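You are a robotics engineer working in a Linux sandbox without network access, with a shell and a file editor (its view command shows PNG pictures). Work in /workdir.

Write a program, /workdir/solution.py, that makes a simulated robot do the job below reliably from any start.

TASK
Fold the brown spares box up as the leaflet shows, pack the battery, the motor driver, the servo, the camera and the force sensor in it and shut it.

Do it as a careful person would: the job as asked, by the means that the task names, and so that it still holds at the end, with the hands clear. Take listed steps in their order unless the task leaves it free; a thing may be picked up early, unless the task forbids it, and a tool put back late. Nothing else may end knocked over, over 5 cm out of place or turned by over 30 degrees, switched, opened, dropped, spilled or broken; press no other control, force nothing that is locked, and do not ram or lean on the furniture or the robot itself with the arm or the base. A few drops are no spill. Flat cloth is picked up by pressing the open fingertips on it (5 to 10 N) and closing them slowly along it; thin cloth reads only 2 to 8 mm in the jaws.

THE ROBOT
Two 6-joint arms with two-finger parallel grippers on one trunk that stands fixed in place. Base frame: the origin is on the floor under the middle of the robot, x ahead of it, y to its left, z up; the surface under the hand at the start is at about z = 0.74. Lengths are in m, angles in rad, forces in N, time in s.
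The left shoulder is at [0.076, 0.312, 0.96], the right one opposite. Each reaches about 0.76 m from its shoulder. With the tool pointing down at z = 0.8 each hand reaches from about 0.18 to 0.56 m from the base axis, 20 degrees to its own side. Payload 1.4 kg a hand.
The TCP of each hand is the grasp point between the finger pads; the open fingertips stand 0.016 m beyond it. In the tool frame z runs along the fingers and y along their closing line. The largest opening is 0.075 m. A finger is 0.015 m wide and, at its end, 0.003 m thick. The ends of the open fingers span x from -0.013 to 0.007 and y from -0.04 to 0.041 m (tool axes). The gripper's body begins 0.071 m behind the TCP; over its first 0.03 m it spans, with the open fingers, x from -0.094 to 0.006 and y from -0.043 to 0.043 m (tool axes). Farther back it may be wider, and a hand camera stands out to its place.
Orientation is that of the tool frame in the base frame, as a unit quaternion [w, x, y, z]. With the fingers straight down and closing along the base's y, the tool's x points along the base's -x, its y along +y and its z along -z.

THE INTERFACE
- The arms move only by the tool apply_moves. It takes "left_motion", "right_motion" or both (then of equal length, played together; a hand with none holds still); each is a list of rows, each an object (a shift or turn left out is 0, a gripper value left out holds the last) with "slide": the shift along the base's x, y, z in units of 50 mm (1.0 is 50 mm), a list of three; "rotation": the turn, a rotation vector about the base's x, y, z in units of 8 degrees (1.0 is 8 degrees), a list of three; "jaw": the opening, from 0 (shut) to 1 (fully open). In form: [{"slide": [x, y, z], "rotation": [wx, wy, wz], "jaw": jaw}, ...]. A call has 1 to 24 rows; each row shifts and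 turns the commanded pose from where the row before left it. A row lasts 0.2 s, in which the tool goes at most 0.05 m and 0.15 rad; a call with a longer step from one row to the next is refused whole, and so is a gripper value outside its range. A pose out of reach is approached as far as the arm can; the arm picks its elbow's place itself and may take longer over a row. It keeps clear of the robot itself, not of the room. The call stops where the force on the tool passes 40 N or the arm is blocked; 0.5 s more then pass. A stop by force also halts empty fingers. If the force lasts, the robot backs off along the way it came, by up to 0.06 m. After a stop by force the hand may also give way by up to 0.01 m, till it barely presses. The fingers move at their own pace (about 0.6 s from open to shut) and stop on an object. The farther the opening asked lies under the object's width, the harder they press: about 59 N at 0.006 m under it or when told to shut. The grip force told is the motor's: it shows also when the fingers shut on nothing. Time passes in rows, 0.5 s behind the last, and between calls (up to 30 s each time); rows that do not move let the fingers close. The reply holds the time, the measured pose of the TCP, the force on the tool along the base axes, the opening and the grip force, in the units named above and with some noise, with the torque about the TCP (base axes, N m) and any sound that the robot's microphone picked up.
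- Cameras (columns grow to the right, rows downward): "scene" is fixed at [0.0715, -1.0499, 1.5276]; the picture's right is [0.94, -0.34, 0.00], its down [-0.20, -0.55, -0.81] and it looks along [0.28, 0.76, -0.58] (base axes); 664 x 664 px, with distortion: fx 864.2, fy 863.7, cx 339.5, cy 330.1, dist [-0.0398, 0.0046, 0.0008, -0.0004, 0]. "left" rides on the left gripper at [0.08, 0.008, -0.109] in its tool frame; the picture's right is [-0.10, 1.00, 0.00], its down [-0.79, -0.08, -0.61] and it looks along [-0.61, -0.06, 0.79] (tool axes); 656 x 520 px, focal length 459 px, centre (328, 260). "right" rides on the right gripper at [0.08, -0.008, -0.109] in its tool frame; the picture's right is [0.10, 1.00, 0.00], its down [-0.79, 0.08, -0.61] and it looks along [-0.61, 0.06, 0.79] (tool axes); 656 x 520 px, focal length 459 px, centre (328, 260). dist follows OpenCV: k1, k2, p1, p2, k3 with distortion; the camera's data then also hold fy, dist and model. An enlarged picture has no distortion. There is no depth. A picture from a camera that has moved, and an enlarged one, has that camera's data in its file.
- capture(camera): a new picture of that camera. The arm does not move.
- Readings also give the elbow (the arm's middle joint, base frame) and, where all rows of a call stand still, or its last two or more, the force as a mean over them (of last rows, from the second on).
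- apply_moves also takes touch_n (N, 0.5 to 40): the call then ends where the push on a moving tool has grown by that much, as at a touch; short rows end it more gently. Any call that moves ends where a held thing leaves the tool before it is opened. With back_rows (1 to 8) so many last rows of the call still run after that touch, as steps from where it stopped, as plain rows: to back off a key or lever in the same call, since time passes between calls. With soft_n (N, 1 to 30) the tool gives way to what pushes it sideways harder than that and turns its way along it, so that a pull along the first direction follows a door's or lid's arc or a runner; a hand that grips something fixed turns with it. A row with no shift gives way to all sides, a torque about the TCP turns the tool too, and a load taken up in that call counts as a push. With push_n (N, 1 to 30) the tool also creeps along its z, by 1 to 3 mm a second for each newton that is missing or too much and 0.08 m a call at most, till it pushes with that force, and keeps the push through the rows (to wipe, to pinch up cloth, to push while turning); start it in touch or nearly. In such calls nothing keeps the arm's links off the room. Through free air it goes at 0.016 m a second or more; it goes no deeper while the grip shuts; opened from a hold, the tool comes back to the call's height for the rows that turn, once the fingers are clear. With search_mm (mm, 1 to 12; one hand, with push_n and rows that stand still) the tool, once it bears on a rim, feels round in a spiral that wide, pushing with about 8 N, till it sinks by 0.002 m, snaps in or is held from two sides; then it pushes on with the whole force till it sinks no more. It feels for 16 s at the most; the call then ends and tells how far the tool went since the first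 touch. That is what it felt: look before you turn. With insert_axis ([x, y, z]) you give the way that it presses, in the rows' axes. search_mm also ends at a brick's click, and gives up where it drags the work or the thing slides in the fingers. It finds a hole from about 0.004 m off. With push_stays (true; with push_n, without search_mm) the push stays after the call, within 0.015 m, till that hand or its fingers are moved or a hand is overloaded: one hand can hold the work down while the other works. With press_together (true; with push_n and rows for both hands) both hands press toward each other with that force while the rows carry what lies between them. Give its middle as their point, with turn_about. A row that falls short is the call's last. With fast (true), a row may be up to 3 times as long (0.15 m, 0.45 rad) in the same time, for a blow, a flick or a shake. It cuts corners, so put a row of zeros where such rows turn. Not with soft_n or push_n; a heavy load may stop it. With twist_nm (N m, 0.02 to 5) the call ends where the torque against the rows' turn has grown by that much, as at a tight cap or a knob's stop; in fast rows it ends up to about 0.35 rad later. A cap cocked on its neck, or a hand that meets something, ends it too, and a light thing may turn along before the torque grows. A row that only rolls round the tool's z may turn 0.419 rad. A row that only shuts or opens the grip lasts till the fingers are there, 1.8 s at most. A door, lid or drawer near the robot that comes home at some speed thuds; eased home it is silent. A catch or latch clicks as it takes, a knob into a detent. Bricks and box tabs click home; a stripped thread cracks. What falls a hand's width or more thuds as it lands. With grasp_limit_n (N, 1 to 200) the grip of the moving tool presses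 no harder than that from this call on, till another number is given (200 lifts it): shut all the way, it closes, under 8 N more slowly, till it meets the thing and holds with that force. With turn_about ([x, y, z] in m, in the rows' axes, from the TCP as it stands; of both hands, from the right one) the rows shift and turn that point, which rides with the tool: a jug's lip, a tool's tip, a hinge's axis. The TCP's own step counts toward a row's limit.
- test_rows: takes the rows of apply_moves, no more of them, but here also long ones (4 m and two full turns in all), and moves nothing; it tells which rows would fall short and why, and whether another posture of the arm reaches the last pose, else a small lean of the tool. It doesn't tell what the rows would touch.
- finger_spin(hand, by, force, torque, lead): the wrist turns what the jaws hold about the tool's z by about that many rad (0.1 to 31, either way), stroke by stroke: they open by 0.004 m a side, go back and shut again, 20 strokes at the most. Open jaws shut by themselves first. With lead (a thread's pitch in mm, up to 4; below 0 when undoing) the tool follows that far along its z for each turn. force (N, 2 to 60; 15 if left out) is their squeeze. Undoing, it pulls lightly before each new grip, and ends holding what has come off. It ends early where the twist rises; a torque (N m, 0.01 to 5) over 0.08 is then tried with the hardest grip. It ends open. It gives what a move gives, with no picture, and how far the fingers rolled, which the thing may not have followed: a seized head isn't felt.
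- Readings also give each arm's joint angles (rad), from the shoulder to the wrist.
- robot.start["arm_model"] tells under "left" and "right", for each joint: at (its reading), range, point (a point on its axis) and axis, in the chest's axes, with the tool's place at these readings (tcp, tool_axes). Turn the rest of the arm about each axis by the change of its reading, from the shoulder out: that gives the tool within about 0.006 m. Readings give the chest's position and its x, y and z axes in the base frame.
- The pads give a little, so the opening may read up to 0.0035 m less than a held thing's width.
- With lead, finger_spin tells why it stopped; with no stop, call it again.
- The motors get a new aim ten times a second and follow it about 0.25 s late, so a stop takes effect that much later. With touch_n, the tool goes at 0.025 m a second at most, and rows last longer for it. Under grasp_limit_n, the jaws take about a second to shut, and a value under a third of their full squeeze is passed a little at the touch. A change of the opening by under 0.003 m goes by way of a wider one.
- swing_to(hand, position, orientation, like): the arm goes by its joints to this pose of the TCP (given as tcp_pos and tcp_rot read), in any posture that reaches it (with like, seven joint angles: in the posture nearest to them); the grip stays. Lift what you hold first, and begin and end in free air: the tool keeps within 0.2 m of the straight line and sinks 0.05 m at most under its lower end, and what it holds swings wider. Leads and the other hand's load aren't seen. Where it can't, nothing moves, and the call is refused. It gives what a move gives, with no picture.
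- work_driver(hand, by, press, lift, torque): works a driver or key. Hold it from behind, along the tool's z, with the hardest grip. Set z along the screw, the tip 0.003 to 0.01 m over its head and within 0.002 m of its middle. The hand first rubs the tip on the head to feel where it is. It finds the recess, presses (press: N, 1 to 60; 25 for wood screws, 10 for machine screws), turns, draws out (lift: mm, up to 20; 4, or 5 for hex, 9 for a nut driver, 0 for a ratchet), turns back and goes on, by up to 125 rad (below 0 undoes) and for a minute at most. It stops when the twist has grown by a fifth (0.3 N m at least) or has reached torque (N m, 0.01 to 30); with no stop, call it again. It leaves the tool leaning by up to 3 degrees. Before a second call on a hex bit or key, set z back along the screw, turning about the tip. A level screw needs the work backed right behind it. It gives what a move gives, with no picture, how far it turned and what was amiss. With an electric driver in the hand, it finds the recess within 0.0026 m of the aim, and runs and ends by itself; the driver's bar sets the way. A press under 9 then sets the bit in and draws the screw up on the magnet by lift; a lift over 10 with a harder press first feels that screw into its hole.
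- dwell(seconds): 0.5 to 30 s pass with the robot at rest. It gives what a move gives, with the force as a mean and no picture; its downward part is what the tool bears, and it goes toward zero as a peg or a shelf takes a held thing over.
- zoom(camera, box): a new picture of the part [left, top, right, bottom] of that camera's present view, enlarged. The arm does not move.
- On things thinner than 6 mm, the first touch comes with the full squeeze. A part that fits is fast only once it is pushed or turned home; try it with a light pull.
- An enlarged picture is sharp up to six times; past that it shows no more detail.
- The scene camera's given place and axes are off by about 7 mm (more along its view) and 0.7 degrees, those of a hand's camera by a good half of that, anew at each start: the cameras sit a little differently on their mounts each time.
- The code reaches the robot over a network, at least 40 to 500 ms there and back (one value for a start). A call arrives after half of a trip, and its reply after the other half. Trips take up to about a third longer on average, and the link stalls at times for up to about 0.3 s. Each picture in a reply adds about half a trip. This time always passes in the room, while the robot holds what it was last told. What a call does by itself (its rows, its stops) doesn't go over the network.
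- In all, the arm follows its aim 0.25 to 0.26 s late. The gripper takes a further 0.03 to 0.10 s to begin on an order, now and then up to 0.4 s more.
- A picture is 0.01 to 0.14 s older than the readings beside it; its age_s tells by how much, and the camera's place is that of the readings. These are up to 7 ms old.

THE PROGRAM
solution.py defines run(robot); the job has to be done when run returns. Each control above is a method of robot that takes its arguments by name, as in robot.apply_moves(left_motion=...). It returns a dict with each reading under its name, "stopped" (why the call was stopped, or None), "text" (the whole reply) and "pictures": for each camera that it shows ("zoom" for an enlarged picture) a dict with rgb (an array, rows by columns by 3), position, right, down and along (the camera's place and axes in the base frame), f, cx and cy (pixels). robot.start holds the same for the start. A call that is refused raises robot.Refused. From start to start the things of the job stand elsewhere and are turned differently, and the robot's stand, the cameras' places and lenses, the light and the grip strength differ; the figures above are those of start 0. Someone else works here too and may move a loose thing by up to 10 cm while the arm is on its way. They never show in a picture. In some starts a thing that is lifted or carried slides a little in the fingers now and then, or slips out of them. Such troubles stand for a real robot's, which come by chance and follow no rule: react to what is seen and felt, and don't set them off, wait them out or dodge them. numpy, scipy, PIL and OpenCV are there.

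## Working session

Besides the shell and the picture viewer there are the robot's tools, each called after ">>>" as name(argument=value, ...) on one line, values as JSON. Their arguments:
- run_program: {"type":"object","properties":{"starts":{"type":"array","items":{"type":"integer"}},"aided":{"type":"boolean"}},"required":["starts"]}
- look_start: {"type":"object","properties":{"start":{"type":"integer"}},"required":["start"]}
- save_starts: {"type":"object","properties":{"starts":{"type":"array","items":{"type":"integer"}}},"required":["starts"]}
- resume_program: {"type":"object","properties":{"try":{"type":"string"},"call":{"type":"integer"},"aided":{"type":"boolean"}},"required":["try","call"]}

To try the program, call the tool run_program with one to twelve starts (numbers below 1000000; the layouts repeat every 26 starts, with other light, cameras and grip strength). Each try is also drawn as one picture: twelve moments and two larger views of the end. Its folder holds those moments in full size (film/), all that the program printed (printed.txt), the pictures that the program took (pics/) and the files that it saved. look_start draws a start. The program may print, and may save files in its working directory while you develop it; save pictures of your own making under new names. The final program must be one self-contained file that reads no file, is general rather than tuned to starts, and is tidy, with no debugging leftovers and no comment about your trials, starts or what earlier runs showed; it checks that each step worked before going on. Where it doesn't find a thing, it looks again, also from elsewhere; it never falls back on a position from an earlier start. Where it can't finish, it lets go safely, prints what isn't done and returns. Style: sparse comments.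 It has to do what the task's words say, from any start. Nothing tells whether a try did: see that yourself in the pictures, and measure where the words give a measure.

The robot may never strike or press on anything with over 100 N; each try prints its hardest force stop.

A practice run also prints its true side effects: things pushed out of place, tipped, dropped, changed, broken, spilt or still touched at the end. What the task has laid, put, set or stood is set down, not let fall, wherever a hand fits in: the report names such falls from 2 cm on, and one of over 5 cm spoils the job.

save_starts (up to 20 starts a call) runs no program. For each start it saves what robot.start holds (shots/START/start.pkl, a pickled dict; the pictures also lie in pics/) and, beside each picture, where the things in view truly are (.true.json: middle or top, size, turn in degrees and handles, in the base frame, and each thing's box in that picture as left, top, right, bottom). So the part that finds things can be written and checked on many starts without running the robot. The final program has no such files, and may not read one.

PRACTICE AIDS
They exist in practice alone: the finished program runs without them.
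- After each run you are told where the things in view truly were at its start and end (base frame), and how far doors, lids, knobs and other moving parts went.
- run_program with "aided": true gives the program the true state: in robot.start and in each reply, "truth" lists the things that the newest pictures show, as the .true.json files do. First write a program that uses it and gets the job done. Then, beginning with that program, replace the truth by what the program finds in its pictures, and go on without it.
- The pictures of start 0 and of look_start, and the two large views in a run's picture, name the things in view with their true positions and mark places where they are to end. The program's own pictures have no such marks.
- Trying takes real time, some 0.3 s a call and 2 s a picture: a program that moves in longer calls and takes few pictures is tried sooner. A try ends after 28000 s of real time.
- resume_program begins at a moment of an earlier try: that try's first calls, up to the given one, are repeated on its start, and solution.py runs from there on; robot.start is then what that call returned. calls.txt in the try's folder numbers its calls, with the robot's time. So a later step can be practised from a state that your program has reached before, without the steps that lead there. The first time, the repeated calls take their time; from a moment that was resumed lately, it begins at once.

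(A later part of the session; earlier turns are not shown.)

```bash
cd /workdir && cat exp/main.py && wc -l src/*.py && cat src/g_fold.py
```

```text
WATCH=0
TMAX=500
CYCLES=[(1,0,12),(3,80,0.5),(3,105,0.5),(1,0,4)]
def tell(b,arm,stance,name,tag):
    R=b.rig.robot;r=b.rig.readings;H=inv(stance.hinge);P=H@arm.pose;F=H[:3,:3]@arm.force;G=H@arm.goal
    if not hasattr(R,'ang'): return
    roll=atand(P[0,2],-P[2,2]);hx=P[0,3]*1e3+arm.width/2*cosd(roll);hz=P[2,3]*1e3+arm.width/2*sind(roll)
    bx=(H[:3,:3]@np.array(R.box['centre']))[0]*1e3 if R.box else 0
    if tag in('land','bite'): b.bx0=bx
    a='/'.join(f"{R.ang.get(n,0):.0f}{'' if n in R.fresh else '?'}" for n in (FRONT if name in FRONT else [name]))
    print(f"Q {tag} a={a} r{roll:.0f} w{arm.width:.0f} F{F[0]:.0f},{F[2]:.0f} toe{hx:.0f},{hz:.0f} d{(P-G)[0,3]*1e3:.0f},{(P-G)[2,3]*1e3:.0f} box{bx-b.bx0:.0f}")
   121 src/a_geom.py
   107 src/b_view.py
   340 src/c_box.py
   158 src/c_parts.py
   269 src/d_arm.py
   265 src/e_bench.py
   148 src/f_move.py
   486 src/g_fold.py
   194 src/h_job.py
  2088 total
# Folding.

BACK = ("back wall", "lid", "flap")
FRONT_HOLDS = [(abs(x) / 5 + y / 4, x, y) for x in (-30, 0, 30) for y in (42, 55)]


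def spot(names, angles, radius, off=0.0):
    """A place on the last of a chain of panels, or off its outer face, in the frame of the first crease."""
    lengths, slopes = [*(PANELS[name].width for name in names[:-1]), radius], np.cumsum(angles)
    return lengths @ cosd(slopes) + off * sind(slopes[-1]), lengths @ sind(slopes) - off * cosd(slopes[-1])


class Stance:
    """A hand with its jaws across a crease. Places are in mm in the crease's frame; a positive lean is inward."""

    def __init__(self, box, arm, name, along, flip, sway):
        self.box, self.arm, self.name, self.along = box, arm, name, -along * np.sign(flip)
        self.grip = rx(sway) @ rz(flip) @ DOWN
        self.cost, self.flip = 0.25 * abs(sway) + 0.06 * abs(along), flip
        self.renew()

    def renew(self):
        self.hinge = self.box.hinge(self.name)
        return self

    def at(self, x, z, lean, beside=0.0):
        return self.hinge @ mm(x, self.along, z) @ ry(-lean) @ mm(beside) @ self.grip


class Sweep:
    """The outer finger leads a raised edge up with its pad, on which it hardly slides, and pushes the panel over with its tip."""

    def __init__(self, stance, lean, width, start, centre):
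        self.stance, self.arm, self.lean, self.width, self.start, self.centre = stance, stance.arm, lean, width, start, centre
        self.cost, self.off = stance.cost - lean / 3, np.interp(start, (10, 45), (9, 16))

    def at(self, angle, off=0.0, above=0.0):
        """The opening and the pose for that angle of the panel."""
        depth = np.interp(angle, (45, 90), (min(1 + self.width * sind(self.start), 12), 12))
        opening = 75 if above else np.interp(angle, (50, 95), (75, 24))
        x = self.centre[0] + (self.width - depth * (angle > 90)) * cosd(angle) + 1.5 * sind(angle) + off
        z = self.centre[1] + self.width * sind(angle) - depth * sind(max(angle, 90)) + 1.5 + above
        return opening, self.stance.at(x, z, np.interp(angle, (85, 125), (-4, self.lean)), -opening / 2)

    def way(self, end):
        return [self.at(self.start, self.off, 30), self.at(self.start), self.at(90), self.at(end), self.at(90, 40, 35)]

    def push(self, angle, newtons):
        return newtons * self.stance.hinge[:3, :3] @ (-sind(max(angle, 90)), 0, cosd(max(angle, 90)))

    def reached(self):
        tip = inv(self.stance.hinge) @ self.arm.pose
        x, _, z = tip[:3, 3] * 1000 + tip[:3, 1] * np.sign(tip[0, 1]) * self.arm.width / 2
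        return 90 - atand(x - self.centre[0], z - self.centre[1])

    def move(self, angle, newtons=0.0, behind=0.0):
        opening, pose = self.at(angle)
        return self.arm.jaw(opening).to(pose, speed=0.049, push=self.push(angle - behind, newtons))

    def rise(self):
        arm, (opening, beside) = self.arm, self.at(self.start, self.off)
        arm.jaw(opening).land(beside)
        self.move(self.start, np.interp(self.start, (25, 45), (7, 2))).wait(2)
        for angle in np.linspace(self.start, 95, 2 + int((95 - self.start) / 7))[1:]:
            arm.push = self.push(90, max(np.interp(angle, (35, 60), (7, 2)), np.interp(angle - self.start, (0, 45), (2, 6))))
            opening, pose = self.at(angle)
            arm.jaw(opening).step(pose)
        arm.go()

    def over(self, end):
        """The soft wrist lags sideways, so each step starts from where the tip has got to."""
        for _ in range(7):
            angle = min(end, max(self.reached(), 85) + 24)
            self.move(angle, 7, 6).go()
            if self.reached() > end - 9:
                break


class Folder(Mover):
    def nearer(self, end):
        """The hand on the side of the lid (1) or of the front wall (-1)."""
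        return self.left if end * self.box.pose[1, 1] > 0 else self.right

    def stances(self, name, arms, sways, places=None):
        places = places or ((14,) if "wall" in name else (0, -25, 25) if "wing" in name else (0, -25, 25, -50, 50))
        stances = [Stance(self.box, arm, name, *rest) for arm in arms for rest in itertools.product(places, (90, -90), sways)]
        return sorted(stances, key=lambda stance: stance.cost)

    def bear(self, arm, newtons):
        """Presses down until the reading shows about that force."""
        (arm if arm.push.any() else arm.press(0.6 * newtons)).go()
        for _ in range(4):
            lack = newtons - arm.force[2]
            if -7 < lack < 4:
                break
            more = np.clip(0.7 * lack - arm.push[2], 0.3 * newtons, 1.5 * newtons) / -arm.push[2]
            arm.to(arm.goal, speed=0.05, push=more * arm.push).go()

    def holds(self, spots):
        """Cost, hand, place and opening for the ways to pin the blank at one of the spots. No place means staying put."""
        styles = [*((0.2 * abs(lean), 75, ry(lean)) for lean in (0, -15, 15, -30, 30)), (4, 0, rx(0)), (12, 0, rx(20)), (12, 0, rx(-20))]
        for arm, (cost, x, y) in itertools.product(self.arms, spots):
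            point = (self.box.pose @ mm(x, y))[:3, 3]
            if arm.push.any() and np.linalg.norm(point - arm.goal[:3, 3]) < 0.025:
                yield -25, arm, None, arm.opening
            for yaw, (extra, opening, lean) in itertools.product(range(0, 360, 30), styles):
                yield cost + extra - 60 * arm.side * point[1], arm, mm(x, y, 3) @ rz(yaw) @ lean @ DOWN, opening

    def hold_for(self, ways, spots, later=()):
        """Picks one of the ways (cost, hand, openings and poses), pins the blank with the other hand and returns the way's number."""
        def swept(worker):
            for number, (cost, arm, way) in enumerate(ways):
                if arm is worker and all(self.possible(arm, pose, opening, other=False) for opening, pose in way):
                    yield cost, np.concatenate([arm.balls(arm.believed(pose), opening) for opening, pose in way]), number

        beside = {self.rig.other(worker): list(itertools.islice(swept(worker), 14)) for worker in self.arms}
        standing, least, best = self.standing(later), np.inf, None
        for cost, arm, place, opening in sorted(self.holds(spots), key=lambda hold: hold[0]):
            rivals = [way for way in beside[arm] if cost + way[0] < least]
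            pose = arm.goal if place is None else self.box.pose @ place
            if rivals and self.over_bench(pose, opening) and arm.slack(pose) > 2:
                bulk = arm.balls(arm.believed(pose), opening)
                bulk = np.r_[bulk, bulk[-16:] + (0, 0, 0.04, 0)]
                total, number = min((cost + extra + 2000 * max(0, 0.034 - apart(bulk, balls)), number) for extra, balls, number in rivals)
                if total < least and all(self.possible(arm, mm(z=z) @ pose, opening + 10, False, standing) for z in (0, 40)):
                    least, best = total, (number, arm, place, opening)
                    near = min(apart(bulk, balls) for _, balls, n in rivals if n == number)
        if best is None:
            raise OutOfReach("the hands cannot both reach the blank")
        number, holder, place, opening = best
        print('hold', holder.name, number, f'{near:.3f} {ways[number][0]:.0f} {least:.0f}', opening if place is not None else None)
        if place is not None:
            for arm in self.arms:
                self.let_go(arm)
            self.confirm(self.travel(holder.jaw(opening), mm(z=40) @ self.box.pose @ place))
            self.bear(holder.land(self.box.pose @ place), 22)
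        return number

    def drag_grip(self, arm, end, places):
        standing = self.standing()
        for _, x, y, yaw, lean in sorted((abs(lean) + 0.1 * np.hypot(x, y - places[0]), x, y, yaw, lean) for x, y, yaw, lean
                                         in itertools.product((0, -45, 45), places, range(0, 360, 30), (0, -15, 15, -30, 30))):
            grip = mm(x, y, 3) @ rz(yaw) @ ry(lean) @ DOWN
            poses = [mm(z=z) @ pose @ grip for pose in (self.box.pose, end) for z in (0, 40)]
            if all(self.over_bench(pose, 75) and arm.slack(pose) > 6 and self.possible(arm, pose, 75) for pose in poses):
                if self.possible(arm, poses[0], 85, cloud=standing):
                    return grip
        return None

    def drag(self, goal):
        """Slides the blank toward the goal under lightly pressed fingertips; turning it takes both hands."""
        box, off = self.box, gap(self.box.pose, goal)
        for arm in self.arms:
            self.let_go(arm)
        teams = [{self.nearer(1): (240, 275, 210), self.nearer(-1): (-45, -20)}] * int(abs(off[5]) > 0.07)
        for team, share in itertools.product(teams + [{arm: (60, 0, 120, 200)} for arm in self.arms], (1, 0.5)):
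            end = nudged(box.pose, share * off * (1, 1, 0, 0, 0, len(team) - 1))
            grips = {arm: self.drag_grip(arm, end, places) for arm, places in team.items()}
            if all(grip is not None for grip in grips.values()):
                break
        else:
            raise Failed("the blank is out of reach")
        for arm, grip in grips.items():
            self.confirm(self.travel(arm.jaw(75), mm(z=40) @ box.pose @ grip, end @ grip))
            arm.land(box.pose @ grip).press(7).go()
        self.lost = True
        aims = {arm: end @ inv(box.pose) @ arm.pose for arm in team}
        for _ in range(3):
            for arm, grip in grips.items():
                lag = gap(arm.pose, aims[arm])[:2]
                arm.to(end @ grip, speed=0.08, push=arm.push + np.r_[200 * lag / max(1, np.linalg.norm(lag) / 0.012), 0])
            self.rig.play()
            lags = np.array([gap(arm.pose, aims[arm])[:2] for arm in team])
            box.pose = shift(*-lags.mean(0)) @ end
            if np.abs(lags).max() < 0.006:
                break
        for arm in team:
            here = shift(*gap(arm.goal, arm.pose)[:2]) @ arm.goal
            arm.to(here).to(self.within_reach(arm, mm(z=90) @ here))
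        self.look(arm, 0.03, 8)

    def prying_stance(self, name, tried):
        """The stance in which the hand can roll farthest, and how far."""
        width, best = PANELS[name].width, (-np.inf, None, None)
        for stance in self.stances(name, self.arms, (0, -8, 8, -16, 16)):
            arm, above = stance.arm, stance.at(width - 32, 28, -4)
            if best[0] < 39 - stance.cost and self.possible(arm, above, 75):
                for lean in range(4, 37, 4):
                    rolled = stance.at(width - 70, 1.5, lean, 36)
                    if not self.possible(arm, rolled, 75):
                        break
                    merit = lean - stance.cost + min(15, arm.slack(above), arm.slack(rolled)) / 5 - 5 * tried.count(arm)
                    best = max(best, (merit, stance, lean), key=lambda entry: entry[0])
        if best[1] is None:
            raise OutOfReach(f"the {name} is out of reach")
        return best[1:]

    def pry(self, name, tried):
        """Lifts a flat panel's edge: one finger holds the blank down, the other bites the edge, the hand rolls."""
        for arm in self.arms:
            self.let_go(arm)
        width, (stance, lean) = PANELS[name].width, self.prying_stance(name, tried)
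        arm, force, dip = stance.arm, 22 if self.box.angle[name] > 4 else 30, (3.5, 5, 2.5)[len(tried) % 3]
        tried.append(arm)
        self.confirm(self.travel(arm.jaw(75), stance.at(width - 32, 28, -4), stance.at(width - 70, 1.5, lean, 36)))
        self.bear(arm.land(stance.renew().at(width - 32, 0.5, -dip)), 23)
        arm.jaw(width + 4).step(stance.at(width - 32, 0, 1 - dip)).wait(2).go(grasp_limit_n=14)
        heel, behind = width - 32 - arm.width / 2, arm.width - width
        print('Q pry', name, arm.name, force, lean, round(self.box.angle[name]))
        tell(self, arm, stance, name, 'bite')
        arm.jaw(width - 12, 1)
        for roll in np.linspace(0, lean, 7)[1:]:
            span = np.sqrt(width ** 2 - (behind * sind(roll)) ** 2) + behind * cosd(roll)
            arm.step(stance.at(heel, 1 - roll / 16, roll, span / 2))
        self.box.expect(name, 12 + self.box.angle[name] / 2, 7)
        with contextlib.suppress(Stopped):
            arm.go(grasp_limit_n=force)
        tell(self, arm, stance, name, 'roll')
        now = inv(stance.hinge) @ arm.pose
        lean = atand(now[0, 2], -now[2, 2])
        heel, arm.push = now[0, 3] * 1000 - arm.width / 2 * cosd(lean), np.array([0, 0, -6.0])
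        for opening, roll in zip(np.minimum(np.linspace(arm.width + 8, 84, 5), 75), np.linspace(lean, 16, 6)[1:]):
            arm.jaw(opening).step(stance.at(heel, 2.5, roll, opening / 2 - 1))
        arm.to(stance.at(heel, 18, 13, 37.5), self.within_reach(arm, stance.at(heel + 42, 38, 0))).go(grasp_limit_n=200)
        self.look(arm, 0.025, 6)
        tell(self, arm, stance, name, f'rest {self.box.angle[name]:.0f}')

    def sweep(self, name, arms, end, spots, width, start, centre=(0, 0)):
        """Pins the blank with one hand and sweeps a raised panel over with the other."""
        stances = self.stances(name, arms, (0, -8, 8, -16, 16))
        sweeps = sorted((Sweep(stance, lean, width, min(start, 85), centre) for stance in stances for lean in (-4, -16)), key=lambda s: s.cost)
        sweep = sweeps[self.hold_for([(sweep.cost, sweep.arm, sweep.way(end)) for sweep in sweeps], spots, {name: end})]
        self.confirm(self.travel(sweep.arm.jaw(75), sweep.way(end)[0][1]))
        sweep.stance.renew()
        print('Q sweep', name, sweep.arm.name, round(start), sweep.lean)
        tell(self, sweep.arm, sweep.stance, name, 'land')
        sweep.rise()
        tell(self, sweep.arm, sweep.stance, name, 'mid 95')
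        sweep.over(end)
        tell(self, sweep.arm, sweep.stance, name, f'over {end:.0f}')
        return sweep

    def crease(self, name, angle, newtons):
        """Folds a side wall, wing or flap well past upright, so that it stays up when it has sprung back."""
        box, rest = self.box, 0.55 * angle
        rows = (0, -55, 55) if "side" in name else (185, 155) if name == "flap" else (185, 155, 110, 55)
        spots = [(0.1 * abs(y - rows[0]), x, y) for x in (-55, -20, 20, 55) for y in rows]
        sweep = self.sweep(name, self.arms, angle, spots, PANELS[name].width, box.angle[name])
        box.expect(name, rest, 10)
        for ear in NAMES:
            if PANELS[ear].parent == name:
                box.expect(ear, -1, 4)
        cycles, back, seconds = CYCLES[self.rig.robot.n % len(CYCLES)]
        for cycle in range(cycles):
            if cycle:
                sweep.move(120, 2), sweep.move(back).go()
                sweep.over(angle)
            sweep.move(angle, newtons).go()
            self.rig.rest(seconds)
        tell(self, sweep.arm, sweep.stance, name, f'press {cycles}x{back}x{seconds}')
        sweep.move(angle - 5, 4), sweep.move(120, 1)
        sweep.arm.to(sweep.at(95, 4 + 36 * cosd(rest))[1], speed=0.049).to(mm(z=20) @ sweep.at(95, 18 + 36 * cosd(rest))[1])
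        self.look(sweep.arm.jaw(75).to(sweep.way(angle)[-1][1]), 0.02, 5)
        tell(self, sweep.arm, sweep.stance, name, f'rest {box.angle[name]:.0f}')

    def fold_ear(self, name, short, seconds):
        """Leads the ear round with one finger until it is that short of its side wall, which the other finger backs."""
        box, end, side = self.box, 1 if "back" in name else -1, PANELS[name].parent
        arm, slope, start = self.nearer(end), box.angle[side], min(box.angle[name], 90) - 36
        bow = [(7 + 38 * cosd(a), 42 * sind(a)) for a in (start, *np.linspace(start + 25, 110, 5))] + [(-26, 33, 1)]

        def place(lean, flip, sway, out, inward, backing=9, slope=slope):
            opening = max(0, inward + backing)
            x, z = spot([side], [slope], 28, -inward)
            hinge = box.pose @ mm(y=end * (83.3 + out)) @ inv(box.pose) @ box.hinge(side)
            return opening, hinge @ mm(x, 0, z) @ ry(max(0, out) / 4 - lean) @ mm(opening / 2) @ rx(sway) @ rz(flip) @ DOWN

        def lead(way):
            for (before, last), (opening, pose) in zip(way, way[1:]):
                arm.jaw((before + opening) / 2).step(blend(last, pose, 0.5)).jaw(opening).step(pose)
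            return arm

        # A finger's slanting flank may face the ear only if the hand sways well away from it.
        away = end * (1 if "left" in name else -1)
        styles = sorted((0.5 * abs(lean) + abs(sway - 26), slope - 90 + lean, flip * away, sway * away) for lean in (0, 8, 16, 24, -8)
                        for flip, sways in ((90, (27, 33)), (-90, (26, 20, 32, 10))) for sway in sways)
        points = ((35, bow[0]), (0, bow[0]), (0, bow[-1]), (0, (-28, 0)))
        ways = [(cost, arm, [(40, mm(z=z) @ place(*style, *point)[1]) for z, point in points]) for cost, *style in styles]
        _, *style = styles[self.hold_for(ways, [(0.05 * y, x, -end * y) for x in (-35, 0, 35) for y in (30, 115, 160)])]
        round_about = [place(*style, *point) for point in bow]
        self.travel(arm.jaw(0), mm(z=35) @ round_about[0][1]).jaw(round_about[0][0]).to(round_about[0][1], speed=0.12).go()
        box.expect(name, 92 - short, 8)
        lead(round_about).go()
        arm.jaw(short and short + 6).to(place(*style, -28, short + 6, 0)[1]).wait(int(seconds / ROW)).go(grasp_limit_n=12)
        lead([(arm.width, arm.goal), *(place(*style, *point[:2], 2, 87) for point in bow[:-4:-1])])
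        arm.to(self.within_reach(arm, mm(z=50) @ arm.goal)).go(grasp_limit_n=200)

    def curl_front(self, angle):
        """Creases the inner wall over, then takes it between the fingers and starts the front wall up by it."""
        box, arm = self.box, self.nearer(-1)
        now = [box.angle[name] for name in FRONT]
        top, edge = spot(FRONT[:1], now[:1], 48), spot(FRONT, now, 46)
        x, z = np.subtract(edge, top)
        stance = self.sweep("front wall", [arm], now[0] + angle, FRONT_HOLDS, np.hypot(x, z), atand(z, x), top).stance
        for name, angle in zip(FRONT, (24, 15, 50)):
            box.expect(name, angle, 10)
        arm.to(stance.at(top[0] - 7, top[1] + 35, 12), speed=0.06).jaw(0, 3).go()
        for angle in np.linspace(now[0], 60, 4)[1:]:
            push = 3 * stance.hinge[:3, :3] @ (-sind(angle), 0, cosd(angle))
            arm.to(self.within_reach(arm, stance.at(48 * cosd(angle) - 7, 48 * sind(angle) + 35, 12)), speed=0.049, push=push)
        arm.wait(2).go()
        arm.to(stance.at(34, 62, 4), speed=0.06).jaw(75, 2).to(self.within_reach(arm, stance.at(15, 100, -8)))
        self.look(arm)

    def roll_front(self):
        """Raises the front wall with one finger behind it, the other reaching over the bent inner wall."""
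        box, arm = self.box, self.nearer(-1)
        now = [box.angle[name] for name in FRONT]
        (x, z), start = np.max([spot(FRONT[:1], now[:1], 48), spot(FRONT, now, 46)], axis=0), now[0] - 12
        above, stances = (x + 12, z + 5, -40, -37.5), self.stances("front wall", [arm], (0, -10, 10), (66,))
        ways = [(stance.cost, arm, [(60, stance.at(*place)) for place in (above, (38, 8, -46, -37.5), (3, 43, -45, -30), (-20, 40, 0))]
                 + [(10, self.on_ridge(stance))]) for stance in stances]
        stance = stances[self.hold_for(ways, FRONT_HOLDS)]
        self.confirm(self.travel(arm.jaw(75), stance.at(*above)))
        turn = stance.renew().hinge[:3, :3]
        for name, angle in zip(FRONT, (48, 45, 45)):
            box.expect(name, angle, 10)
        arm.to(stance.at(x + 12, 37 * sind(start) + 14, -46, -37.5), speed=0.09)
        for angle in np.linspace(start, 90, 5):
            push = 2.5 * (angle > start) * turn @ (-sind(angle), 0, cosd(angle))
            arm.to(stance.at(*spot(FRONT[:1], [angle], max(37, 25 + angle / 5), 3), -46, -37.5), speed=0.049, push=push).go()
        arm.jaw(47).to(stance.at(3, 43, -44, -23.5), speed=0.049, push=-2 * turn[:, 0]).go()
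        self.tuck_front(stance)

    def on_ridge(self, stance):
        """Astride the front wall and swayed so far that the gripper's rail lies on the wall top."""
        return Stance(self.box, stance.arm, stance.name, abs(stance.along), stance.flip, -25 * np.sign(stance.flip)).at(-2, 8, 1)

    def tuck_front(self, stance):
        """Works the inner wall down over the ears, easing off to let them slip forward, until the tabs click home."""
        arm, clicks, outward, last, stuck = stance.arm, self.rig.clicks, stance.hinge[:3, 0], 0, 1
        for _ in range(18):
            x, _, z = (inv(stance.hinge) @ arm.pose)[:3, 3] * 1000
            dip = np.degrees(np.arcsin(np.clip((51 - z) / 36, -1, 1)))
            if dip > 35:
                break
            stuck += z > last - 1.5
            if z <= last - 1.5:
                opening, last = 9 + 34 * cosd(dip + 14), z
                arm.jaw(opening).to(stance.at(3, min(z - 11, 40), 0, -opening / 2), speed=0.04, push=(0, 0, -5)).go()
            elif stuck % 2:
                # A front wall that leans in bars the side walls' way, so it is drawn back under load.
                arm.to(stance.at(x + 9, z - 7, 0), speed=0.015, push=3 * outward + (0, 0, -4)).go()
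                last = np.inf
            else:
                arm.jaw(47).to(stance.at(3, 40, -40, -23.5), speed=0.08, push=-2 * outward).go()
                last = np.inf
        else:
            raise Stopped("the inner wall sticks on the ears")
        for _ in range(3):
            # The fingertip strokes downward as it closes, which draws the wall top over.
            for x in np.arange(-6.5, 4 - min(arm.opening, 32), -3.2)[::-1]:
                z = 49.5 - np.sqrt((46 + x / 3) ** 2 - (x + 7) ** 2)
                arm.to(stance.at(x, z, 1, 1.5 - x / 2), speed=0.04, push=(0, 0, -8)).jaw(3 - x, 1)
            arm.wait(1).go()
            arm.contact = RAIL
            for newtons in (0, 12, 20, 27):
                if self.rig.clicks < clicks + 2 and arm.force[2] < 29:
                    arm.to(self.on_ridge(stance), speed=0.05, push=(0, 0, -newtons)).wait(1).go()
            arm.to(stance.at(-2, 10, 0)).go()
            arm.contact = TIP
            if self.rig.clicks > clicks:
                break
            arm.jaw(28).to(stance.at(-10, 24, 0)).go()
        if self.rig.clicks > clicks:
            self.box.lock()
        arm.jaw(30, 1).to(stance.at(-3.5, 18, 0)).wait(1).jaw(75).to(stance.at(-20, 24, 0))
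        arm.to(self.within_reach(arm, stance.at(-15, 95, 0))).go()
        self.let_go(self.rig.other(arm))
        self.park(self.rig.other(arm))
        self.look(arm)

    def raise_back(self):
        """Swings the back wall up by the flap, keeping the lid taut so that only the lower crease gives."""
        box, arm = self.box, self.nearer(1)

        def on_flap():
            now = [box.angle[name] for name in BACK]
            lean = np.clip(sum(now) - 90, -20, 15)
            return *spot(BACK, (*now[:2], lean + 90 - sum(now[:2])), 20), lean

        def raised(angle):
            lean = min(angle, angle / 10 + 18) - 20
            return *spot(BACK, (angle, 4, lean + 86 - angle), 20 + angle / 40), lean

        stances = self.stances("back wall", [arm], (0, -10, 10, -20, 20, -30, 30))
        ways = [(stance.cost, arm, [(20, stance.at(*place)) for place in (on_flap(), *map(raised, (50, 75, 93)))]) for stance in stances]
        spots = [(abs(x) / 5 - y / 4, x, y) for x in (-30, 0, 30) for y in (0, -18, -36)]
        stance = stances[self.hold_for(ways, spots, {"back wall": 90, "lid": 8, "flap": 10})]
        self.confirm(self.travel(arm.jaw(75), mm(z=45) @ stance.renew().at(*on_flap())))
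        arm.jaw(50).to(stance.renew().at(*on_flap()), speed=0.1).jaw(0, 3).go()
        angles = np.arange(93, box.angle["back wall"] + box.angle["lid"] + 3, -12)[::-1]
        for name, angle in zip(BACK, (36, 0, 37)):
            box.expect(name, angle, 8)
        for angle in angles:
            arm.to(stance.at(*raised(angle)), speed=0.09, push=4 * stance.hinge[:3, :3] @ (cosd(angle), 0, sind(angle))).go()
        self.rig.rest(1)
        arm.to(*(stance.at(*raised(angle)) for angle in (78, 60)), stance.at(*on_flap())).jaw(75, 3).go()
        arm.to(self.within_reach(arm, mm(z=50) @ arm.goal)).go()
        self.let_go(self.rig.other(arm))

    def stance_for(self, name, arm, places, opening):
        for stance in self.stances(name, [arm], (0, -10, 10, -20, 20)):
            if all(self.possible(arm, stance.at(*place), opening) for place in places):
                return stance
        raise OutOfReach("the lid is out of reach")

    def shut(self):
        """One hand stops the box while the other brings the lid over and stays astride its crease."""
        box, now = self.box, [self.box.angle[name] for name in BACK[:2]]
        coming = [(*spot(BACK[:2], now, radius, off), -45) for radius, off in ((170, 35), (55, 14))]
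        pushing = [(opening, (*spot(BACK[:2], np.maximum(angles, now), 53 + angles[1] / 10, 3), -45, opening / 2))
                   for *angles, opening in ((50, 4, 20), (70, 8, 45), (90, 12, 62), (90, 32, 62), (90, 48, 62))]
        if sum(now) > 120:
            coming, pushing = [(10, 125, -38), (10, 100, -38)], [(62, (12, 55, -38, -31))]
        front = self.stance_for("front wall", self.nearer(-1), [(5, 0, -42), (30, 97, 0), (-34, 65, -36), (-28, 133, 0)], 0)
        back = self.stance_for("back wall", self.nearer(1), [*coming, pushing[-1][1], (-3, 35, -16, -31)], 62)
        stop, arm, forward = front.arm, back.arm, front.hinge[:3, 0]
        self.travel(arm.jaw(0), back.at(*coming[0])).go()
        self.confirm(self.travel(stop.jaw(75), front.at(45, 90, -25)))
        front.renew(), back.renew()
        self.bear(stop.jaw(0).to(front.at(30, 40, -42)).land(front.at(5, -0.5, -42)), 16)
        box.expect("back wall", 86, 2)
        box.expect("lid", 71, 5)
        box.expect("flap", box.angle["flap"], 4)
        arm.to(back.at(*coming[1])).go()
        for opening, place in pushing:
            arm.jaw(opening).to(back.at(*place), speed=0.06, push=2 * forward).go()
        arm.to(back.at(-2, 36, -38, -31), speed=0.05, push=2 * forward).go()
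        arm.to(back.at(-2, 35, -15, -31), speed=0.05, push=2 * forward + (0, 0, -3)).wait(3).go()
        arm.to(back.at(-1, 35, -38, -31), speed=0.05, push=forward + (0, 0, -2)).go()
        self.look(stop.to(front.at(14, 10, -42), front.at(48, 45, -30), front.at(40, 130, -25)))
        if self.lost or box.angle["back wall"] + box.angle["lid"] < 146:
            raise Stopped("the lid would not come down")
        self.tuck_flap(front.renew(), back.renew())

    def tuck_flap(self, front, back):
        """Creases the flap by its edge, then takes the lid's corner between the fingers and leads the flap in."""
        box, arm, stay, forward = self.box, front.arm, back.arm, front.hinge[:3, 0]
        lid, flap = box.angle["lid"] + box.angle["back wall"] - 87, min(box.angle["flap"], 62)

        def at_edge(lid, flap, off=0):
            x, z = spot(BACK, (87, lid, flap), 40)
            return front.at(off - 168 - x, z - 9, min(0, 20 - 0.42 * flap))

        def astride(lid, flap, above, off=2):
            (x, z), (flap_x, flap_z) = spot(BACK[:2], (87, lid), 137, above), spot(BACK, (87, lid, flap), 21, off)
            arm.jaw(np.hypot(flap_x - x, flap_z - z))
            return front.at(-173 - (x + flap_x) / 2, (z + flap_z) / 2, atand(flap_z - z, x - flap_x))

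        def lean_on(pose, newtons, down=0.0):
            stay.to(stay.goal, push=(1 + newtons / 3) * forward + (0, 0, -2))
            arm.to(pose, speed=0.05, push=-newtons * (forward + (0, 0, down))).go()

        arm.to(at_edge(lid, flap, 14)).go()
        box.expect("flap", 62, 15)
        for *angles, newtons in ((lid, flap, 0), ((lid + 72) / 2, (flap + 80) / 2, 1.5), (72, 85, 3), (72, 110, 4), (71, 135, 5)):
            lean_on(at_edge(*angles), newtons)
        stay.wait(5).to(stay.goal, push=forward + (0, 0, -2))
        arm.wait(4).to(at_edge(72, 85, 5), at_edge(70, 55, 10), front.at(15, 130, -15)).go()
        arm.to(mm(z=20) @ astride(lid, 62, 8, 12)).to(astride(lid, 62, 8, 12)).go()
        box.expect("lid", 71, 8)
        for *place, newtons in ((lid, 62, 7, 0), (71, 88, 6, 3), (71, 116, 4, 5), (77, 116, 2, 5), (84, 106, 2, 5)):
            lean_on(astride(*place), newtons, 0.4)
        if height(arm.pose) > height(arm.goal) + 9:
            raise Stopped("the flap sits on the front wall")
        stay.to(stay.goal, push=forward + (0, 0, -2))
        for lid, opening, lean in ((84, 45, -20), (87, 60, -10), (92.5, 60, -10)):
            x, z = spot(BACK[:2], (87, lid), 137, 2)
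            arm.jaw(opening).to(front.at(-173 - x, z, lean, opening / 2), speed=0.05, push=(0, 0, -3)).go()
        stay.to(back.at(8, 60, -38, -31), back.at(25, 110, -30)).go()
        box.expect("lid", 91, 6)
        box.expect("flap", 88, 2)
        self.look(arm.jaw(75).to(self.within_reach(arm, front.at(20, 140, -15))))
```

```bash
cd /workdir && cat src/h_job.py
```

```text
# The job.

class Job(Folder):
    def lay_out(self):
        """Takes the bench to reach as far as the things on it, and picks the blank's working place."""
        blank, parts = self.box.cloud(), np.array([part.pose[:3, 3] for part in self.parts])
        low, high = np.r_[blank, parts].min(0), np.r_[blank, parts].max(0)
        self.blocks = [np.array([(low[0] + 0.12, -2, 0), (2, low[1] - 0.08, 0.98)]), np.array([(-1, max(high[1] + 0.13, 0.55), 0), (2, 2, 2)])]
        self.spots = np.array([(x, y, TABLE) for x in np.arange(max(self.edge + 0.05, 0.26), 0.61, 0.02)
                               for y in np.arange(low[1] + 0.005, max(high[1], 0.48), 0.02) if x < blank[:, 0].max() - 0.03 or y > 0.36])
        facing, x = np.sign(self.box.pose[1, 1]), max(self.edge + 0.086, 0.38)
        least = low[1] + (0.29 if facing > 0 else 0.4)

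        def cost(y):
            self.site = on_table(x, y, 90 - 90 * facing)
            return 300 * abs(y - 0.03 * facing) + 1500 * max(0, least - y) + np.clip(-600 * self.room(parts), 0, 12).sum()

        cost(min(np.arange(-0.03, 0.085, 0.01), key=cost))
        print('site', self.edge, self.site[:2, 3] * 1000, self.room(parts) * 1000, parts[:, :2].ravel() * 1000)

    def nearest_first(self, kind):
        return [f"left {kind}", f"right {kind}"][::round(self.site[0, 0])]

    def site_for(self, name):
        """The working place for a crease: one on the robot's side has to lie over the bench, one on the far side in reach."""
        beyond = (self.site @ PANELS[name].hinge)[0, 3] - self.site[0, 3]
        x = max(self.edge + 0.138, 0.385) if beyond < 0 else np.clip(self.edge + 0.08, 0.375, 0.43)
        return shift(x - self.site[0, 3]) @ self.site if abs(beyond) > 0.05 else self.site

    def room(self, points):
        """By how much a part at each point would be clear of the work on the blank and of its way there."""
        outline = np.r_[RIM[::3], GRID[::5]]
        work = apply(self.site, np.r_[outline, [(x, -0.215, 0) for x in (-0.02, 0.02)]])
        first = self.site_for(self.nearest_first("side")[0])
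        way = np.concatenate([apply(blend(self.box.pose, first, share), outline) for share in (0.25, 0.5, 0.75, 1)])
        return np.min([np.linalg.norm(points[:, None] - cloud, axis=2).min(1) - margin for cloud, margin in ((work, 0.07), (way, 0.04))], axis=0)

    def make_room(self, allowed):
        """Sets parts that lie in the way aside."""
        for part in self.parts:
            def better_spots():
                here, others = part.pose[:3, 3], np.array([other.pose[:3, 3] for other in self.parts if other is not part])
                room = np.minimum(self.room(self.spots), np.linalg.norm(self.spots[:, None] - others, axis=2).min(1) - 0.08)
                reach = np.hypot(self.spots[:, 0] - 0.06, self.spots[:, 1] - 0.3 * np.sign(here[1]))
                costs = np.linalg.norm(self.spots - here, axis=1) - 12 * np.minimum(room, 0.015) + 5 * np.maximum(reach - 0.5, 0)
                now = self.room(here[None])[0]
                return [self.spots[i] for i in np.argsort(costs)[:3] if now < -allowed and room[i] > now + 0.018 and reach[i] < 0.58]

            def step(attempt):
                self.move(part, [(2 * i, shift(*spot) @ rz(yaw)) for i, spot in enumerate(spots) for yaw in range(0, 360, 30)])
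                spots.clear()

            spots = better_spots()
            self.insist(f"the {part.name} would not be set aside", lambda: not spots, step, crease=None)

    def insist(self, complaint, done, step, tries=5, crease="base"):
        """Repeats a step until it has worked, with the blank at the working place for a crease, if one is named."""
        cramped, nudges = False, itertools.cycle((-0.012, 0, 0.015))
        for attempt in range(tries):
            try:
                if done():
                    return
                if crease and cramped:
                    self.drag(shift(next(nudges), -0.4 * self.site[1, 3]) @ self.site_for(crease))
                elif crease:
                    self.settle(crease)
                cramped = False
                step(attempt)
            except Stopped as e:
                print('STOPPED', e)
                self.back_off()
            except OutOfReach as e:
                print('REACH', e)
                cramped = True
        if not done():
            raise Failed(complaint)

    def settle(self, name):
        site, hinge = self.site_for(name), PANELS[name].hinge

        def placed():
            self.measured()
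            off = np.maximum(np.abs(gap(self.box.pose, site)), np.abs(gap(self.box.pose @ hinge, site @ hinge)))
            return np.all(off[[0, 1, 5]] < (0.028, 0.038, 0.15)) and self.box.pose[0, 3] > min(site[0, 3], self.edge + 0.08) - 0.018

        self.make_room(0.035)
        self.insist("the blank would not slide into place", placed, lambda attempt: self.drag(site), 8, None)

    def lift_edge(self, name):
        chain, tried = FRONT if name in FRONT else [name], []

        def raised():
            angles = [self.measured(link) for link in chain]
            return sum(angles) > 45 or spot(chain, angles, PANELS[name].width)[1] > 7

        self.insist(f"the {name} would not lift", raised, lambda attempt: self.pry(name, tried), 10, name)

    def stand_up(self, name, least, angle):
        presses = []

        def step(attempt):
            self.lift_edge(name)
            presses.append(self.box.angle[name] > 45)
            self.crease(name, angle + 2 * sum(presses), 12 if "side" in name else 7)

        self.lift_edge(name)
        self.insist(f"the {name} would not stay up", lambda: self.measured(name) > least - 2 * sum(presses), step, 7)

    def fold_front(self, attempt):
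        def curled():
            front, top, inner = (self.measured(name) for name in FRONT)
            return front > 14 and top + inner > 52

        def curl(attempt):
            self.lift_edge("inner wall")
            self.curl_front(122 + 5 * attempt)

        self.insist("the inner wall would not bend over", curled, curl, 4)
        self.roll_front()

    def turn_in(self, name):
        least, short = (86, 0) if "back" in name else (64, 19)
        self.insist(f"the {name} would not stay in", lambda: self.box.angle[name] > 45 and self.measured(name) > least,
                    lambda attempt: self.fold_ear(name, short, 1.5 + attempt))

    def prepare(self):
        self.survey()
        self.lay_out()
        self.make_room(0.005)

    def fold_tray(self):
        for name in self.nearest_first("side"):
            self.stand_up(name, 72, 142)
        for name in (*FRONT_EARS, "right back ear", "left back ear"):
            self.turn_in(name)
        self.insist("the inner wall's tabs would not go home", lambda: self.box.locked, self.fold_front)

    def fold_lid(self):
        self.site = shift(y=-np.clip(self.site[1, 3] * self.site[1, 1] + 0.01, 0, 0.07) * self.site[1, 1]) @ self.site
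        for name in self.nearest_first("wing")[::-1]:
            self.stand_up(name, 90, 170)
        self.stand_up("flap", 52, 120)
        for name in ("left wing", "right wing", "left back ear", "right back ear"):
            self.box.expect(name, self.box.angle[name], 0.1)
        self.insist("the back wall would not rise", lambda: self.measured("back wall") > 28, lambda attempt: self.raise_back(), tries=4)

    def fill(self):
        for name in BACK:
            self.box.expect(name, self.box.angle[name], 0.5)
        for part in self.parts:
            self.insist(f"the {part.name} would not go in", lambda: part.packed, lambda attempt: self.pack(part), 7, None)

    def is_shut(self):
        """Whether a fresh picture shows the lid down, with none of the parts in sight and no card sticking out."""
        box = self.box
        if self.measured("back wall") + self.measured("lid") < 170:
            return False
        view = self.look(self.face(apply(box.pose, (0, -0.04, 0.048)), 120, [], across=box.pose[:3, 1]))
        print('shut?', box.mismatch(view), [part.name for part in view.parts])
        if self.lost or box.mismatch(view) > 0.6 or any(self.inside(part) for part in view.parts):
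            for name, angle in zip(BACK, (60, 50, 55)):
                box.expect(name, angle, 30)
            self.measured("back wall"), self.measured("lid")
            return False
        return box.angle["back wall"] + box.angle["lid"] > 174

    def close(self):
        self.insist("the lid would not shut", self.is_shut, lambda attempt: self.shut(), crease=None)

    def retire(self):
        for arm in self.arms:
            if arm.load:
                free = self.spots[self.room(self.spots) > -0.02]
                spots = free[np.argsort(np.linalg.norm(free - arm.pose[:3, 3], axis=1))[:6]]
                self.put(arm, [(0, shift(*spot) @ rz(yaw)) for spot in spots for yaw in range(0, 360, 30)], False)
            self.let_go(arm)
        for arm in self.arms:
            self.park(arm).go()


def run(robot):
    job = Job(robot)
    steps = [("find the blank and the parts", job.prepare), ("fold the tray", job.fold_tray), ("fold the lid", job.fold_lid),
             ("pack the parts", job.fill), ("shut the box", job.close)]
    try:
        while steps:
            steps[0][1]()
            steps.pop(0)
        print("The box is folded, packed and shut.")
    except (Failed, robot.Refused) as trouble:
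        print(f"Stopped, as {trouble}. Not done: {', '.join(name for name, _ in steps)}.")
        job.back_off()
    with contextlib.suppress(Failed, robot.Refused):
        job.retire()
```

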